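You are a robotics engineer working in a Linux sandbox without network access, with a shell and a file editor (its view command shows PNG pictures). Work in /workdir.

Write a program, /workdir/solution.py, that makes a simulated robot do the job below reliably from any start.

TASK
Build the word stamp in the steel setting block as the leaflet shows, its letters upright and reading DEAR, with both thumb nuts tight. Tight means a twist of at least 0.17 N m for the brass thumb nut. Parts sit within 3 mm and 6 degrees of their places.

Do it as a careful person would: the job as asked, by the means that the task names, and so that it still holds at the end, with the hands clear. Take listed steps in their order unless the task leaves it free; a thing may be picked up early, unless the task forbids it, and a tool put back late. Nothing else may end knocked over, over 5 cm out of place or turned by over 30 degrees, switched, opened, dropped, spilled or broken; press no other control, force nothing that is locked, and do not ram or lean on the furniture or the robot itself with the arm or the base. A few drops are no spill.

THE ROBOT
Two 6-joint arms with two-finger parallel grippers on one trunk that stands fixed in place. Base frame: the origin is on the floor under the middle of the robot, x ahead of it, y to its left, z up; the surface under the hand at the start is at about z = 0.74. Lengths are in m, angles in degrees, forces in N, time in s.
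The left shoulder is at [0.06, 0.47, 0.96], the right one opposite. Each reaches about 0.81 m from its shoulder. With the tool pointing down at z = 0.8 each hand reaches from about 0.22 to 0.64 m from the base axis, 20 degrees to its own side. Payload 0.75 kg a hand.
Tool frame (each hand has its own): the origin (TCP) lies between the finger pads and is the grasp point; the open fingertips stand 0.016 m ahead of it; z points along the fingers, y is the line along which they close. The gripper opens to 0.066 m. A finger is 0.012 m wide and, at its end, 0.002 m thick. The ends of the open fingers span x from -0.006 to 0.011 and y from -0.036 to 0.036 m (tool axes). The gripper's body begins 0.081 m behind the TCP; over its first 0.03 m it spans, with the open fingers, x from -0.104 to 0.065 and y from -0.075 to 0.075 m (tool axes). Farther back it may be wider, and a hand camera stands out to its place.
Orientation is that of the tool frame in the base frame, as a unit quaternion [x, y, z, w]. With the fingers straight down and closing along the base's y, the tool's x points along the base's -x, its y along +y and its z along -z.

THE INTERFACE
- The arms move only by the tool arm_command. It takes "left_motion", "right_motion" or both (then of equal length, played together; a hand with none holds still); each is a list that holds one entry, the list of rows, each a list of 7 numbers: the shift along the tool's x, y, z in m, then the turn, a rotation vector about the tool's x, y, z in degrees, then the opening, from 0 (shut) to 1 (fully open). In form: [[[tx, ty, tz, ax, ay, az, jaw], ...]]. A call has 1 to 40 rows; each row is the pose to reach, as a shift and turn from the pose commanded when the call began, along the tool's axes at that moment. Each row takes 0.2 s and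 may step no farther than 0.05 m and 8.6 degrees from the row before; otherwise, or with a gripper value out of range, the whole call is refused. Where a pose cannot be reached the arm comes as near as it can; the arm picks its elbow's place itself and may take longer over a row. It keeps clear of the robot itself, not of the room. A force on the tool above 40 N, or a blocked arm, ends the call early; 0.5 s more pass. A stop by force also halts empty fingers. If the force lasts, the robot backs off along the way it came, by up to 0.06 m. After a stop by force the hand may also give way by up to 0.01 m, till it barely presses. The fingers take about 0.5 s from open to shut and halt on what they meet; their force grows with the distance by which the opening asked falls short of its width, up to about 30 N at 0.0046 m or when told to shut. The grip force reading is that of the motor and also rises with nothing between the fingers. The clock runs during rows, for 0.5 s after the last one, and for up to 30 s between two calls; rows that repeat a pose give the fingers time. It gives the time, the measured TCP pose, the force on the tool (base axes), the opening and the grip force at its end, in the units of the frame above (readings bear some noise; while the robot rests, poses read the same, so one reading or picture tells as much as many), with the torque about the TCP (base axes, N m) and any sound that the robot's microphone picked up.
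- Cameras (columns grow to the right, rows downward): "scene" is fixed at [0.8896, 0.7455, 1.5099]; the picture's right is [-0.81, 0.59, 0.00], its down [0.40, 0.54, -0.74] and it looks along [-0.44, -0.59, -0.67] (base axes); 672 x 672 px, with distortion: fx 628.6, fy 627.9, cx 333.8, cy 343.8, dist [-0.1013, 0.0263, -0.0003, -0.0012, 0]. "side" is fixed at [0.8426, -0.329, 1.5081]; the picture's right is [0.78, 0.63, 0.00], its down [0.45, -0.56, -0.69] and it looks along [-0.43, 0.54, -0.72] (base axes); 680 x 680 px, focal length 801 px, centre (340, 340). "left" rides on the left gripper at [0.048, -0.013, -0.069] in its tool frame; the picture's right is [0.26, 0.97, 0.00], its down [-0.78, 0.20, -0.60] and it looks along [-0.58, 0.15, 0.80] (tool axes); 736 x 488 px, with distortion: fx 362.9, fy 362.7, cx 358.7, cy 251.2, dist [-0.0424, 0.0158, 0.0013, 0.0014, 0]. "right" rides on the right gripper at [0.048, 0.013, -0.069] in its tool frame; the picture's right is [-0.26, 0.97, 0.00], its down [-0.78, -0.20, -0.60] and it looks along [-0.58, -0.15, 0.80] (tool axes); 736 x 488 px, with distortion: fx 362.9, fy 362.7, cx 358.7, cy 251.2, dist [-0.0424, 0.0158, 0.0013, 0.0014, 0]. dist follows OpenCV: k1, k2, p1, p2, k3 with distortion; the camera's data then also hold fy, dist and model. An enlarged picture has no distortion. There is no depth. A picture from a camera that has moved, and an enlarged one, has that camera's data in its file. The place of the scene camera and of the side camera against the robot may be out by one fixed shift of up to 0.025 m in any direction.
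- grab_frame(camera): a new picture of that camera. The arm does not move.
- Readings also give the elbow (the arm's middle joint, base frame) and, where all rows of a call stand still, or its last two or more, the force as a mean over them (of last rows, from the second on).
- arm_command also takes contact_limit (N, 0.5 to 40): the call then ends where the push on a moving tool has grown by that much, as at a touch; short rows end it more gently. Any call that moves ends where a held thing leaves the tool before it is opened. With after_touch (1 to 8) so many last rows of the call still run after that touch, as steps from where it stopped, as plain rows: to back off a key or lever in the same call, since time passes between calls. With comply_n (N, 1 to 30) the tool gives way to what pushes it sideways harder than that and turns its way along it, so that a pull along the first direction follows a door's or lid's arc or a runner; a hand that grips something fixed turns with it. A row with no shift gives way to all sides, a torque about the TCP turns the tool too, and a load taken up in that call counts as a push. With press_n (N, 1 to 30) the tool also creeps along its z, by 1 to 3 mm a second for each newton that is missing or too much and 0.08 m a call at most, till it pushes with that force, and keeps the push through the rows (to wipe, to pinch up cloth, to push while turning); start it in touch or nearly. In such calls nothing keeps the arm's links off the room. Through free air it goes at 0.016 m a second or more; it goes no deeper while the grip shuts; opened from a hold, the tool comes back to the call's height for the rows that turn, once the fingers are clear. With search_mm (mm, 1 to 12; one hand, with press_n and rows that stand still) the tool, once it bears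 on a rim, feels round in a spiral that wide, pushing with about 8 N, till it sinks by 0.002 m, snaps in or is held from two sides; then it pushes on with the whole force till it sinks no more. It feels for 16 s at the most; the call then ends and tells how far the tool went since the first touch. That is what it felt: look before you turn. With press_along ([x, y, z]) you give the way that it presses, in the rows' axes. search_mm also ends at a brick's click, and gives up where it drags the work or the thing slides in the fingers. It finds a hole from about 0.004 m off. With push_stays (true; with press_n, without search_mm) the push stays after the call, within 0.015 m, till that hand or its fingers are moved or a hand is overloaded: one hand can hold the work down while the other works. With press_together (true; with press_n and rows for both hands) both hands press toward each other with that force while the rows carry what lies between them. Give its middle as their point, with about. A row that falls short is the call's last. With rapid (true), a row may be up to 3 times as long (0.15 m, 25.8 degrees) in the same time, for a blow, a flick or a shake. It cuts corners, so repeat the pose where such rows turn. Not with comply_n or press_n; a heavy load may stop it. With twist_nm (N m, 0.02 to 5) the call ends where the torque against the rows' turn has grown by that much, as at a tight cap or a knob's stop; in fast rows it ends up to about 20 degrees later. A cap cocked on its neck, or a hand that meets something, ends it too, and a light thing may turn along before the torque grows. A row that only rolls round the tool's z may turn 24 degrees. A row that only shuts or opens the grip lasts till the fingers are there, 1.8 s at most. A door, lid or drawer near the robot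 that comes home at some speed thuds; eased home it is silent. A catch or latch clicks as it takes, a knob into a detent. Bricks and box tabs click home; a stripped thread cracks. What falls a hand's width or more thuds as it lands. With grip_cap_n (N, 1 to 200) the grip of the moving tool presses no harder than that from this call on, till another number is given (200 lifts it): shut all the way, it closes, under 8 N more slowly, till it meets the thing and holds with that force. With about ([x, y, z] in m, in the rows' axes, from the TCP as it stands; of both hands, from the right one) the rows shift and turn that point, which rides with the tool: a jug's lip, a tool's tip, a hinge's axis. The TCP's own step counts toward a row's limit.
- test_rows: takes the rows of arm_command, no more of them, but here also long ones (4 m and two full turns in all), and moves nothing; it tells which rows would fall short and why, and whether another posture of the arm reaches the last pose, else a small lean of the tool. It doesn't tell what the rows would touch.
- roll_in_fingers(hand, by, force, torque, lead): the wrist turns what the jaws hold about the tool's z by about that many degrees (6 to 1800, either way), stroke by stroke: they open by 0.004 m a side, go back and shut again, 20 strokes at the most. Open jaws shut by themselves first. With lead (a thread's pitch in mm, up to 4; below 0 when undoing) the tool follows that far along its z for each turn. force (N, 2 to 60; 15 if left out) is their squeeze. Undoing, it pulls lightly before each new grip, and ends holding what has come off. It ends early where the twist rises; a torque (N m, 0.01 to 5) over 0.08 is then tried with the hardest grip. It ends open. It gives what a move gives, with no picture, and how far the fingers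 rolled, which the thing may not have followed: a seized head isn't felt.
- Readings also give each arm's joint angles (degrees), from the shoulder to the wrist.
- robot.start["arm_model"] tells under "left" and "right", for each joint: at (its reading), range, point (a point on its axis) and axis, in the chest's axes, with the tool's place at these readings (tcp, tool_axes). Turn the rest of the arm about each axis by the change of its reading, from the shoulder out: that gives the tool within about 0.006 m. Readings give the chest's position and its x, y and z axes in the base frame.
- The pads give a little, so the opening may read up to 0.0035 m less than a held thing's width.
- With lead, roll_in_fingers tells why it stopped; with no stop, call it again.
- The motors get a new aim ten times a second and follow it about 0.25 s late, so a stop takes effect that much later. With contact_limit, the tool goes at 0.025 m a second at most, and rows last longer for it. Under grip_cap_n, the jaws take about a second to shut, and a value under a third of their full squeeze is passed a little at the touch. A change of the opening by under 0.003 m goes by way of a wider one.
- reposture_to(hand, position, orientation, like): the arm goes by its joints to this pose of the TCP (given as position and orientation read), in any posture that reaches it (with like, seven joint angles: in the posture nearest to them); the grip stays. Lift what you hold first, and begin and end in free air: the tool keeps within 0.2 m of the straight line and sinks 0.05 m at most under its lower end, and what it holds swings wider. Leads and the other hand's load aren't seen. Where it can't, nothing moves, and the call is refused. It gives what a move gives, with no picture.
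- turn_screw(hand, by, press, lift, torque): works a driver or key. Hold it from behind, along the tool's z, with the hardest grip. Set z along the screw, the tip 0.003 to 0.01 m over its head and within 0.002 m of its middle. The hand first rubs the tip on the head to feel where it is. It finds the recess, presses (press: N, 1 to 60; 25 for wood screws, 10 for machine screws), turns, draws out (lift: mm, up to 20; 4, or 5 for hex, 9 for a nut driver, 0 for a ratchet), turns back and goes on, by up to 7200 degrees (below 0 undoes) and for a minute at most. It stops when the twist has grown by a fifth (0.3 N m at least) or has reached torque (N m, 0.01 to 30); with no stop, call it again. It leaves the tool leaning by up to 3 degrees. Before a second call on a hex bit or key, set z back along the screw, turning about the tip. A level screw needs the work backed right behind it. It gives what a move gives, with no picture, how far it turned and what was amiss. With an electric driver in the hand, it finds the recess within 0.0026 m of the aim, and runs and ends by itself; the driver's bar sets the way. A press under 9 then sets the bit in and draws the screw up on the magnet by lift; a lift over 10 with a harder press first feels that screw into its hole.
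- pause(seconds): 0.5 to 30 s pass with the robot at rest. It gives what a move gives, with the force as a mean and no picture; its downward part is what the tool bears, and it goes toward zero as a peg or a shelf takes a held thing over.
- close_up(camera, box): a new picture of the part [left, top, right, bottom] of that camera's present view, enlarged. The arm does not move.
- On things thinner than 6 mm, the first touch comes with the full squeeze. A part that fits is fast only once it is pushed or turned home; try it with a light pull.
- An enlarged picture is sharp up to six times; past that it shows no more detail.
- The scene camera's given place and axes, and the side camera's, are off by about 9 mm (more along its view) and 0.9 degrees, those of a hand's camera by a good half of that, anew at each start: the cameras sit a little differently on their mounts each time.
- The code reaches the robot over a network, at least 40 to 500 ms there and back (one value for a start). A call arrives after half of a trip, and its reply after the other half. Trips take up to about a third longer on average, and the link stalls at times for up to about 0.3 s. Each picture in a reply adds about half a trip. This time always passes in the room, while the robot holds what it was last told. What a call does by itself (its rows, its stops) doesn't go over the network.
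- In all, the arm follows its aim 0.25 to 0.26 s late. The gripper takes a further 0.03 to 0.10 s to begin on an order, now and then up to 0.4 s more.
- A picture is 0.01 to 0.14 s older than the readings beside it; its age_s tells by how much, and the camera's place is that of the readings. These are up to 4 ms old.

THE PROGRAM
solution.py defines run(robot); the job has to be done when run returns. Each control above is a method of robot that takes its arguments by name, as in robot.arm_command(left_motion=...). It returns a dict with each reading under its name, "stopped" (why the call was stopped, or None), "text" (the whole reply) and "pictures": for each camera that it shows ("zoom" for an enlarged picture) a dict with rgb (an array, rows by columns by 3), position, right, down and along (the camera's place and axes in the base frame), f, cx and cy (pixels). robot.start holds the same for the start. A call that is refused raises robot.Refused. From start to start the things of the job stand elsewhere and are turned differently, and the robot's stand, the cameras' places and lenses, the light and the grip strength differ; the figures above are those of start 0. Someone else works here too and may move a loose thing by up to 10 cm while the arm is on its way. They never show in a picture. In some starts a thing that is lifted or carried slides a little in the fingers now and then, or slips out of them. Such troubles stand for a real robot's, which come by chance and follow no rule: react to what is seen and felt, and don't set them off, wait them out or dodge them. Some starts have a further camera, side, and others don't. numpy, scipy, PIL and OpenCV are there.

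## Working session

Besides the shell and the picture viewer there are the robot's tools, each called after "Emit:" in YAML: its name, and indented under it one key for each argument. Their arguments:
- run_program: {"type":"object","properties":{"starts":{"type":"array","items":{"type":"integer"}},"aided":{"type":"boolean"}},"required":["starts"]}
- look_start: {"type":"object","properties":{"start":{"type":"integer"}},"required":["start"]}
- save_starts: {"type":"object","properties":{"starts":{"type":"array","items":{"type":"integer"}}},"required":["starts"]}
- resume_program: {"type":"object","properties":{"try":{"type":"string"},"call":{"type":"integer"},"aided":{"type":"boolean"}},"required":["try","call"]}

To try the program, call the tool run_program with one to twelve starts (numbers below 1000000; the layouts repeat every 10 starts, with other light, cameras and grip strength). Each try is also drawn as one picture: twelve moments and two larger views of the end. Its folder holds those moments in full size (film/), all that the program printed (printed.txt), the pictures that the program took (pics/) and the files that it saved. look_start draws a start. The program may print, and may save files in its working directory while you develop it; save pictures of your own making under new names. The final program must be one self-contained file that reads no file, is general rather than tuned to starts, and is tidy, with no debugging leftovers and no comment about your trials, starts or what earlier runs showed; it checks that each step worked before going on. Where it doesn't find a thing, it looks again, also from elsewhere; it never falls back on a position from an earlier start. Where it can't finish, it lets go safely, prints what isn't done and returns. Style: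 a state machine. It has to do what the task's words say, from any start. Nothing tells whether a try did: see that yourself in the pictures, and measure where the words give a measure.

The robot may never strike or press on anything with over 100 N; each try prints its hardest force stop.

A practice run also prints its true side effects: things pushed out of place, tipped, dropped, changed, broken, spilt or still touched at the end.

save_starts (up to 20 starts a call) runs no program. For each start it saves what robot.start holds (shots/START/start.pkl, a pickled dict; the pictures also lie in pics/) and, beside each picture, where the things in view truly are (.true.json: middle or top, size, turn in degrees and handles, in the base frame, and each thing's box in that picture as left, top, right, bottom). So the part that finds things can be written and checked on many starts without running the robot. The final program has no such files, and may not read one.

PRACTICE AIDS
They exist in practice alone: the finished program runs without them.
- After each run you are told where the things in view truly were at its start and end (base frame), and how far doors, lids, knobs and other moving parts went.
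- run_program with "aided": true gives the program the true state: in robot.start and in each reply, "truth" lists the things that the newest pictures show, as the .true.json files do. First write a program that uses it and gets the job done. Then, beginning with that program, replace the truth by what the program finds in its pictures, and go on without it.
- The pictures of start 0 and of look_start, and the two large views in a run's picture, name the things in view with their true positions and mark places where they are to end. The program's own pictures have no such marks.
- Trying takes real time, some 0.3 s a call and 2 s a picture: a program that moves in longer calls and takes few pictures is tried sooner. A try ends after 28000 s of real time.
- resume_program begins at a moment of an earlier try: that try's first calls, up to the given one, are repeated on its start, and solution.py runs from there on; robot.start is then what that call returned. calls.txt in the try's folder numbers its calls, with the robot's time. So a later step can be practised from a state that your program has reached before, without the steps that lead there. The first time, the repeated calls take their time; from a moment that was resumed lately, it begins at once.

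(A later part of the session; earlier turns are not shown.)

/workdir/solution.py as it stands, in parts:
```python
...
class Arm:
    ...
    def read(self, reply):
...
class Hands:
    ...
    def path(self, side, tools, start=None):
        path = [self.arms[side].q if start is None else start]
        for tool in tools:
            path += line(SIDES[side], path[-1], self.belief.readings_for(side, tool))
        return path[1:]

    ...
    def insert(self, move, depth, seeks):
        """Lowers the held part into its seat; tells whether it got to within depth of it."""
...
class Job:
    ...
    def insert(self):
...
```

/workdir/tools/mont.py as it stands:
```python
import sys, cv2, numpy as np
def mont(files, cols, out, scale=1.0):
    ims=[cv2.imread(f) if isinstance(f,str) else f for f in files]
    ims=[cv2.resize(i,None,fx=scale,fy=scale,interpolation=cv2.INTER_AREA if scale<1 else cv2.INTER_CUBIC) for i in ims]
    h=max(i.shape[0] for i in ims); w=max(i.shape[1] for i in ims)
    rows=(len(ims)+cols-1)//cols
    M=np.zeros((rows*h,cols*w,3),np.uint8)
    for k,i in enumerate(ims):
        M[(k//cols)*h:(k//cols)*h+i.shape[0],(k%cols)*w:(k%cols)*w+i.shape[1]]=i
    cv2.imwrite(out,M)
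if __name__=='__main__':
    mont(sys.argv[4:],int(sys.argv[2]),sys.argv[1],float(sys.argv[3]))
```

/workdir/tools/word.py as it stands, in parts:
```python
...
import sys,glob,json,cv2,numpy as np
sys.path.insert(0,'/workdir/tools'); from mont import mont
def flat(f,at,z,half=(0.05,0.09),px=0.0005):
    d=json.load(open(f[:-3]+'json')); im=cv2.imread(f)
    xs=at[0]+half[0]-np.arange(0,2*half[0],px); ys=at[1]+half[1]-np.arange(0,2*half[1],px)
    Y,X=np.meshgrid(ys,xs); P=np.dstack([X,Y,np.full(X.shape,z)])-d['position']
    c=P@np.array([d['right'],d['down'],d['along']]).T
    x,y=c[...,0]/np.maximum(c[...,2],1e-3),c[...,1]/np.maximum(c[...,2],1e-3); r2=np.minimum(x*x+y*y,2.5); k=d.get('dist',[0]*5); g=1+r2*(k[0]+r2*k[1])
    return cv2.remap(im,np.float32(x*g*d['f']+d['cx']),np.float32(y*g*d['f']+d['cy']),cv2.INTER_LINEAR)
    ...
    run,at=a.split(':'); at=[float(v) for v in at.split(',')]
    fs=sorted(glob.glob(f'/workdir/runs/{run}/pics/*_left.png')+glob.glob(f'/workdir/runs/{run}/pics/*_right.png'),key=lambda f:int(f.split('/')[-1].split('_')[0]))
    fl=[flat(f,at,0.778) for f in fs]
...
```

Emit:
resume_program:
  try: "054_start215"
  call: 539
  aided: true

```text
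start 215: the program ran to its end; ended at 1287 s after 142 calls; force stops 0; side effects: none; picture: runs/055_start215/film.png
truly, at the start (base frame, m): steel setting block middle [0.463, 0.152, 0.748], turned -91.0 degrees; letter frame middle [0.363, 0.138, 0.765], turned -86.0 degrees; letter block middle [0.407, -0.083, 0.756], turned 69.0 degrees; letter block middle [0.296, 0.093, 0.756], turned 25.0 degrees; letter block middle [0.427, 0.283, 0.756], turned 115.0 degrees; letter block middle [0.39, 0.24, 0.756], turned 1.0 degrees; red stamp handle middle [0.302, -0.036, 0.768], turned -97.0 degrees; brass thumb nut middle [0.461, 0.028, 0.747], turned -142.0 degrees; brass thumb nut middle [0.367, -0.006, 0.747], turned -155.0 degrees; white end cap middle [0.315, -0.165, 0.75], turned 90.0 degrees; teal cipher disc middle [0.39, -0.155, 0.746], turned 12.0 degrees; yellow cipher disc middle [0.47, -0.155, 0.746], turned 137.0 degrees; steel knurled nut middle [0.312, -0.24, 0.747], turned 90.0 degrees; red cipher disc middle [0.39, -0.235, 0.746], turned -176.0 degrees; purple cipher disc middle [0.47, -0.235, 0.746], turned -82.0 degrees; used-up tape core middle [0.545, 0.27, 0.749], turned 90.0 degrees
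truly, at the end (base frame, m): steel setting block middle [0.463, 0.151, 0.748], turned -91.0 degrees; letter frame middle [0.463, 0.151, 0.775], turned -92.0 degrees; letter block middle [0.464, 0.183, 0.763], turned -91.0 degrees; letter block middle [0.463, 0.162, 0.763], turned -92.0 degrees; letter block middle [0.463, 0.14, 0.763], turned -91.0 degrees; letter block middle [0.462, 0.119, 0.763], turned -92.0 degrees; red stamp handle middle [0.463, 0.151, 0.807], turned -92.0 degrees; brass thumb nut middle [0.462, 0.097, 0.796], turned -87.0 degrees; brass thumb nut middle [0.465, 0.205, 0.795], turned 96.0 degrees; maple bridge middle [0.33, -0.355, 0.745], turned -87.0 degrees; steel knurled nut middle [0.312, -0.24, 0.747], turned 90.0 degrees; stamp leaflet middle [0.381, 0.551, 0.873], turned -92.0 degrees; green iron foot middle [0.435, -0.355, 0.81], turned -90.0 degrees; red cipher disc middle [0.39, -0.235, 0.746], turned -176.0 degrees; brass post middle [0.472, -0.491, 0.799], turned 90.0 degrees; white end cap middle [0.315, -0.165, 0.75], turned 90.0 degrees
truly, parts that move: ink pad lid turns from 0 (shut) to 178 (open) degrees: 178 at the start, 178 to 178 on the way, 178 at the end
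tray [-0.9 -0.1  0.8] nut (-57.0, 0.796) handle (-92.0, 0.807)
turn q5 147.6 T 0.283 astray [-0.9 -0.1  0.8] nut (-61.0, 0.796) handle (-92.0, 0.807)
turn q5 144.2 T 0.289 astray [-0.8 -0.1  0.8] nut (-64.0, 0.796) handle (-92.0, 0.807)
turn q5 140.8 T 0.297 astray [-0.7 -0.1  0.8] nut (-67.0, 0.796) handle (-92.0, 0.807)
turn q5 137.2 T 0.287 astray [-0.8 -0.1  0.8] nut (-70.0, 0.796) handle (-92.0, 0.807)
turn q5 133.8 T 0.254 astray [-0.9 -0.1  0.7] nut (-73.0, 0.796) handle (-92.0, 0.807)
turn q5 130.6 T 0.321 astray [-0.8 -0.3  0.8] nut (-77.0, 0.796) handle (-92.0, 0.807)
turn q5 126.8 T 0.326 astray [-0.9 -0.1  0.4] nut (-80.0, 0.796) handle (-92.0, 0.807)
turn q5 123.9 T 0.323 astray [-0.8 -0.2  0.5] nut (-83.0, 0.796) handle (-92.0, 0.807)
turn q5 120.2 T 0.383 astray [-0.9 -0.2  0.4] nut (-86.0, 0.796) handle (-92.0, 0.807)
seen [True, np.True_, np.True_, np.True_, np.True_]
seen [True, np.True_, np.True_, np.True_, np.True_]
seen [True, np.False_, np.True_, np.True_, np.True_]
NUT at [0.4638 0.205  0.7873] left
grip q5 163.5 T 0.009 astray [ 0.4  0.2 -0.5] nut (97.0, 0.795) handle (-92.0, 0.807)
turn q5 163.6 T 0.059 astray [ 0.4  0.1 -0.6] nut (97.0, 0.795) handle (-92.0, 0.807)
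turn q5 163.4 T 0.079 astray [ 0.3  0.2 -0.6] nut (96.0, 0.795) handle (-92.0, 0.807)
turn q5 163.2 T 0.152 astray [ 0.2  0.3 -0.7] nut (96.0, 0.795) handle (-92.0, 0.807)
turn q5 162.6 T 0.238 astray [ 0.2  0.1 -0.7] nut (96.0, 0.795) handle (-92.0, 0.807)
turn q5 162.3 T 0.244 astray [ 0.1  0.1 -0.7] nut (96.0, 0.795) handle (-92.0, 0.807)
turn q5 161.6 T 0.284 astray [ 0.   0.1 -0.7] nut (96.0, 0.795) handle (-92.0, 0.807)
turn q5 161.0 T 0.255 astray [-0.   0.2 -0.7] nut (96.0, 0.795) handle (-92.0, 0.807)
turn q5 160.1 T 0.269 astray [-0.2  0.1 -0.6] nut (96.0, 0.795) handle (-92.0, 0.807)
turn q5 159.7 T 0.265 astray [-0.2  0.  -0.7] nut (96.0, 0.795) handle (-92.0, 0.807)
turn q5 158.8 T 0.235 astray [-0.3  0.2 -0.9] nut (96.0, 0.795) handle (-92.0, 0.807)
turn q5 156.1 T 0.212 astray [-0.9  0.2 -0.8] nut (96.0, 0.795) handle (-92.0, 0.807)
turn q5 152.5 T 0.146 astray [-1.7  0.1 -0.7] nut (96.0, 0.795) handle (-92.0, 0.807)
turn q5 149.2 T 0.159 astray [-1.8  0.1 -0.7] nut (96.0, 0.795) handle (-92.0, 0.807)
turn q5 147.0 T 0.212 astray [-1.7  0.1 -0.7] nut (96.0, 0.795) handle (-92.0, 0.807)
turn q5 144.2 T 0.278 astray [-2.2  0.4 -0.8] nut (96.0, 0.795) handle (-92.0, 0.807)
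turn q5 142.2 T 0.435 astray [-2.   0.3 -0.8] nut (96.0, 0.795) handle (-92.0, 0.807)
```

```bash
cd /workdir && cp solution_054.py solution.py && head -40 runs/055_start215/printed.txt | cut -c1-170
```

```text
steel setting block [0.463, 0.151, 0.748] -91.0 [0.16, 0.062, 0.016]
letter frame [0.463, 0.151, 0.775] -92.0 [0.13, 0.038, 0.05]
red stamp handle [0.463, 0.151, 0.807] -92.0 [0.13, 0.028, 0.057]
letter block [0.464, 0.183, 0.763] -91.0 [0.02, 0.024, 0.031]
letter block [0.463, 0.162, 0.763] -92.0 [0.02, 0.024, 0.031]
letter block [0.463, 0.141, 0.763] -91.0 [0.02, 0.024, 0.031]
letter block [0.462, 0.119, 0.763] -92.0 [0.02, 0.024, 0.031]
brass thumb nut [0.462, 0.097, 0.796] -47.0 [0.025, 0.025, 0.014]
brass thumb nut [0.465, 0.205, 0.795] 97.0 [0.025, 0.025, 0.014]
seen [True, np.True_, np.True_, np.True_, np.True_]
seen [True, np.True_, np.True_, np.True_, np.True_]
seen [True, np.False_, np.True_, np.True_, np.True_]
NUT at [0.4615 0.0969 0.7875] left
grip q5 162.9 T 0.011 astray [-0.5 -0.   0.9] nut (-47.0, 0.796) handle (-92.0, 0.807)
turn q5 162.8 T 0.093 astray [-0.6  0.1  0.9] nut (-47.0, 0.796) handle (-92.0, 0.807)
turn q5 162.5 T 0.182 astray [-0.3  0.   0.9] nut (-48.0, 0.796) handle (-92.0, 0.807)
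turn q5 161.5 T 0.247 astray [-0.3 -0.   0.9] nut (-48.0, 0.796) handle (-92.0, 0.807)
turn q5 160.6 T 0.206 astray [-0.5  0.1  0.8] nut (-49.0, 0.796) handle (-92.0, 0.807)
turn q5 159.4 T 0.220 astray [-0.5  0.   0.8] nut (-50.0, 0.796) handle (-92.0, 0.807)
turn q5 158.4 T 0.281 astray [-0.5  0.1  0.8] nut (-51.0, 0.796) handle (-92.0, 0.807)
turn q5 157.5 T 0.271 astray [-0.5  0.   0.8] nut (-52.0, 0.796) handle (-92.0, 0.807)
turn q5 156.4 T 0.270 astray [-0.6  0.1  0.8] nut (-53.0, 0.796) handle (-92.0, 0.807)
turn q5 155.3 T 0.237 astray [-1.  -0.1  0.8] nut (-53.0, 0.796) handle (-92.0, 0.807)
turn q5 154.4 T 0.275 astray [-0.8 -0.1  0.8] nut (-54.0, 0.796) handle (-92.0, 0.807)
turn q5 151.3 T 0.315 astray [-0.9 -0.1  0.8] nut (-57.0, 0.796) handle (-92.0, 0.807)
turn q5 147.6 T 0.283 astray [-0.9 -0.1  0.8] nut (-61.0, 0.796) handle (-92.0, 0.807)
turn q5 144.2 T 0.289 astray [-0.8 -0.1  0.8] nut (-64.0, 0.796) handle (-92.0, 0.807)
turn q5 140.8 T 0.297 astray [-0.7 -0.1  0.8] nut (-67.0, 0.796) handle (-92.0, 0.807)
turn q5 137.2 T 0.287 astray [-0.8 -0.1  0.8] nut (-70.0, 0.796) handle (-92.0, 0.807)
turn q5 133.8 T 0.254 astray [-0.9 -0.1  0.7] nut (-73.0, 0.796) handle (-92.0, 0.807)
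turn q5 130.6 T 0.321 astray [-0.8 -0.3  0.8] nut (-77.0, 0.796) handle (-92.0, 0.807)
turn q5 126.8 T 0.326 astray [-0.9 -0.1  0.4] nut (-80.0, 0.796) handle (-92.0, 0.807)
turn q5 123.9 T 0.323 astray [-0.8 -0.2  0.5] nut (-83.0, 0.796) handle (-92.0, 0.807)
turn q5 120.2 T 0.383 astray [-0.9 -0.2  0.4] nut (-86.0, 0.796) handle (-92.0, 0.807)
seen [True, np.True_, np.True_, np.True_, np.True_]
seen [True, np.True_, np.True_, np.True_, np.True_]
seen [True, np.False_, np.True_, np.True_, np.True_]
NUT at [0.4638 0.205  0.7873] left
grip q5 163.5 T 0.009 astray [ 0.4  0.2 -0.5] nut (97.0, 0.795) handle (-92.0, 0.807)
turn q5 163.6 T 0.059 astray [ 0.4  0.1 -0.6] nut (97.0, 0.795) handle (-92.0, 0.807)
```

```bash
cd /workdir && cmp solution.py runs/054_start215/solution.py && echo "solution.py is the program that ran in 054"; cat > exp/w054.py <<'EOF'
import sys,glob,json,cv2,numpy as np
sys.path.insert(0,'/workdir/tools'); from mont import mont
src=open('/workdir/tools/word.py').read(); exec(src[src.index('def flat'):src.index('ims=[]')])
ims=[]
for s,at in ((215,(.463,.151)),(216,(.446,.105)),(217,(.457,.017)),(218,(.426,.139))):
    fs=sorted(glob.glob(f'/workdir/runs/054_start{s}/pics/*_left.png')+glob.glob(f'/workdir/runs/054_start{s}/pics/*_right.png'),key=lambda f:int(f.split('/')[-1].split('_')[0]))
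    fs=[f for f in fs if 215<int(f.split('/')[-1].split('_')[0])<340]
    def score(f):
        i=flat(f,at,0.778)[40:160,150:290].astype(np.float32); g=i.mean(2); w=(i.min(2)>0.7*i.max(2))&(g>110)
        return ((cv2.morphologyEx(g,cv2.MORPH_BLACKHAT,np.ones((9,9)))>50)&(cv2.blur(np.float32(w),(15,15))>0.35)).sum()
    for f in sorted(sorted(fs,key=score)[-5:]):
        im=flat(f,at,0.778); cv2.putText(im,f'{s} '+f.split('/')[-1][:3],(4,16),0,0.55,(0,255,0),2); ims.append(im)
mont(ims,5,'/workdir/view/054_word2.png')
EOF
python exp/w054.py
for s in 218 222 224; do echo $s; ls runs/054_start$s/pics | grep png | tr '\n' ' ' | sed 's/_left.png/L/g;s/_right.png/R/g'; echo; done
```

```text
solution.py is the program that ran in 054
218
000L 000R 000_scene.png 000_side.png 007L 010L 013L 018R 021R 024R 029L 032L 035L 038L 040L 051L 055L 076L 079L 081L 093L 106L 109L 123L 126L 152L 156L 158L 168L 171L 195L 197L 200L 209L 222L 224L 233L 236L 258L 262L 264L 275L 278L 301L 305L 307L 315L 318L 344L 347R 355R 358L 360L 363L 365L 373L 386L 388L 396L 399L 417L 419L 421L 427L 433L 438L 443L 449L 454L 463L 465L 478L 481L 499L 501L 503L 511L 517L 522L 527L 532L 538L 564L 566L 573L 597L 616L 618L 626L 641L 643L 650L 667L 
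222
000L 000R 000_scene.png 000_side.png 007L 010L 013L 017R 021R 026L 028L 036L 040L 062L 065L 067L 083L 089R 091R 098R 113L 115L 121L 124L 147L 151L 153L 160L 173L 175L 182L 185L 209L 211L 213L 222L 225L 245L 248L 250L 260L 263L 285L 287L 289L 301L 304L 327L 332R 339R 341R 345R 347R 357R 371L 373L 379L 382L 404L 408L 410L 416L 422L 427L 432L 439L 449R 451R 462R 475L 478L 484L 487L 508L 510L 512L 518L 523L 529L 534L 539L 544L 550L 575L 578L 583L 608L 624L 626L 635L 645L 647L 660L 669L 
224
000L 000R 000_scene.png 000_side.png 007L 010L 013L 017R 021R 026L 028L 037L 041L 067L 069L 072L 084L 090R 092R 102R 119L 121L 128L 131L 149L 152L 154L 162L 165L 188L 190L 192L 200L 203L 226L 229L 231L 244L 247L 269L 271L 274L 281L 284L 309L 313R 315R 323R 335L 342L 344L 346L 348L 358L 361L 382L 385L 387L 396L 401L 406L 412L 414L 419L 424L 430L 432L 444R 446R 453R 466L 468L 477L 480L 499L 502L 504L 509L 515L 520L 525L 530L 536L 542L 561L 563L 571L 606L 608L 613L 615L 629L 631L 640L 649L 
```

View /workdir/view/054_word2.png

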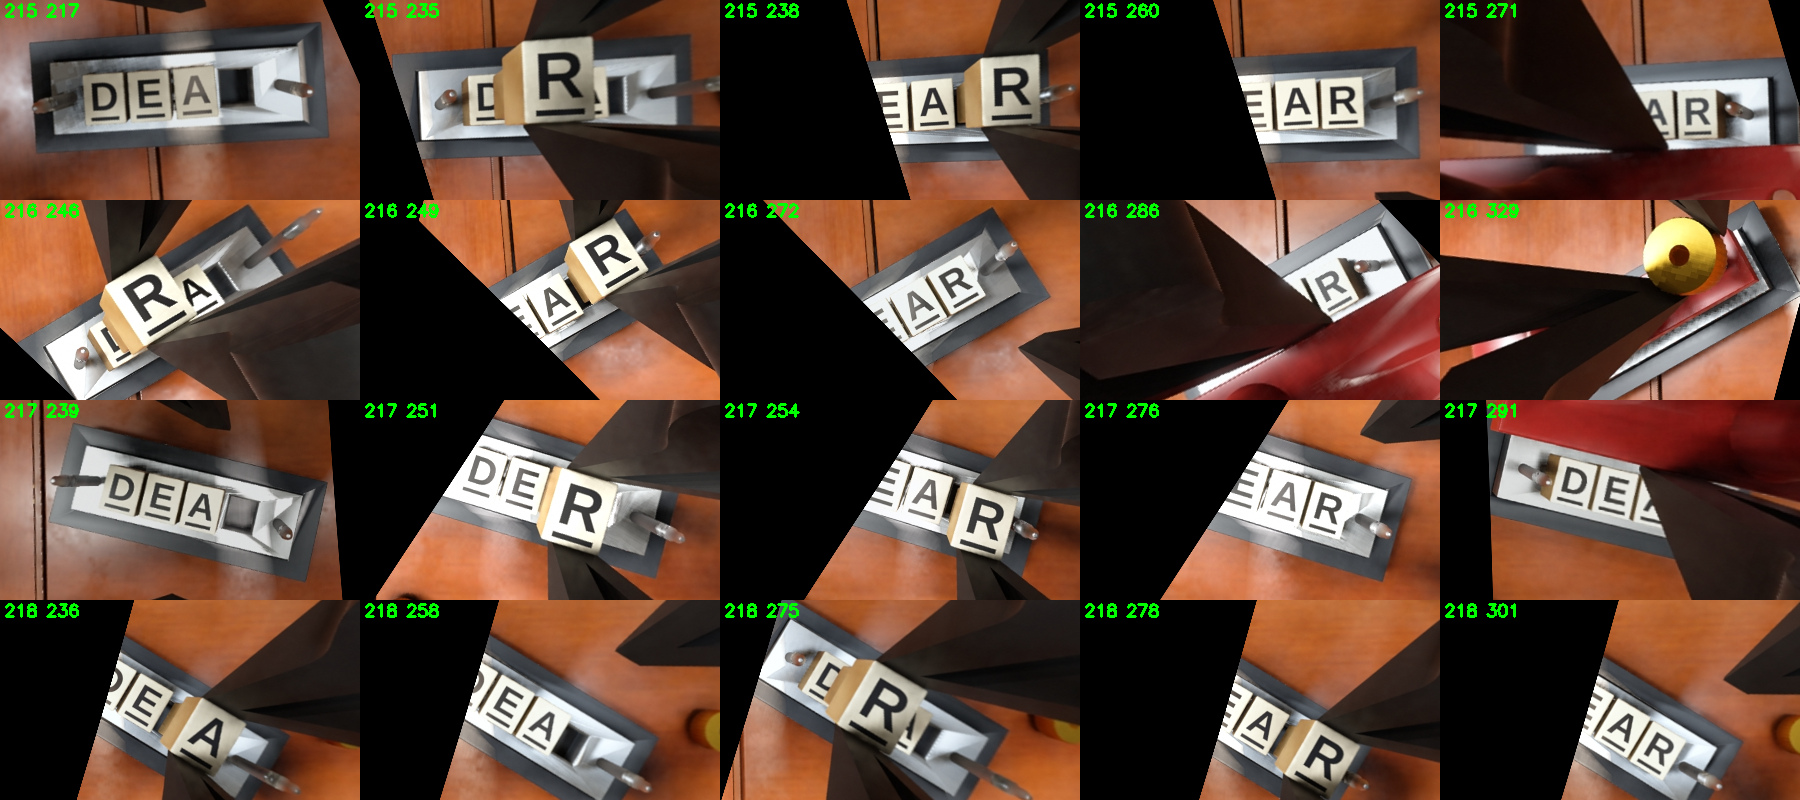

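```bash
cd /workdir && python tools/mont.py view/054_lost.png 5 0.5 runs/054_start218/pics/{021_right,347_right,355_right,358_left,360_left}.png runs/054_start222/pics/{017_right,332_right,339_right,341_right,345_right}.png runs/054_start224/pics/{313_right,315_right,323_right,335_left,342_left}.png
```

```text
(no output)
```

View /workdir/view/054_lost.png

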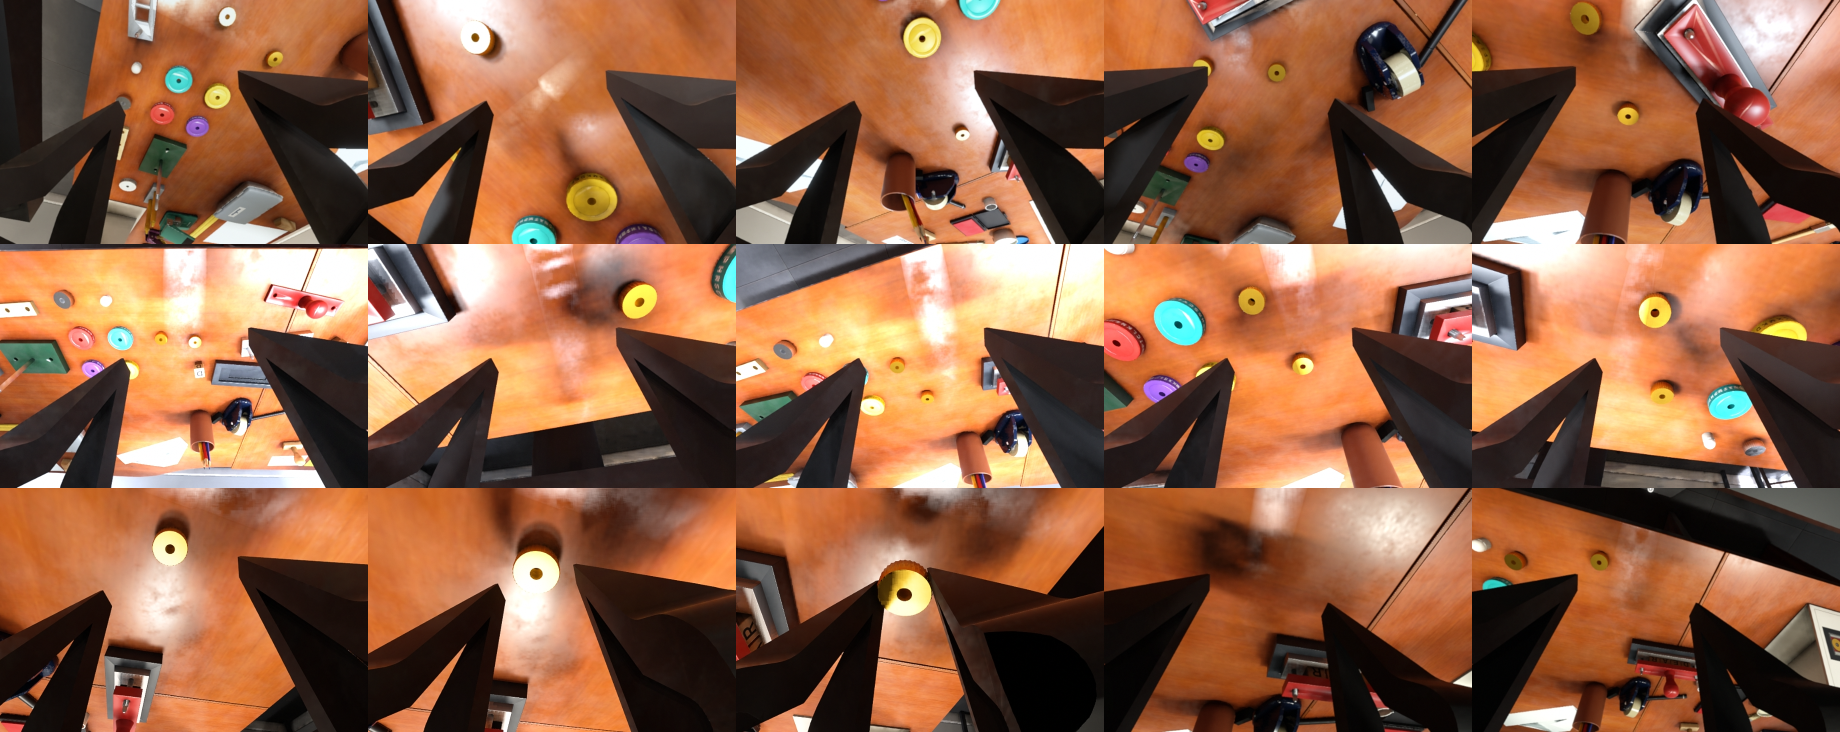

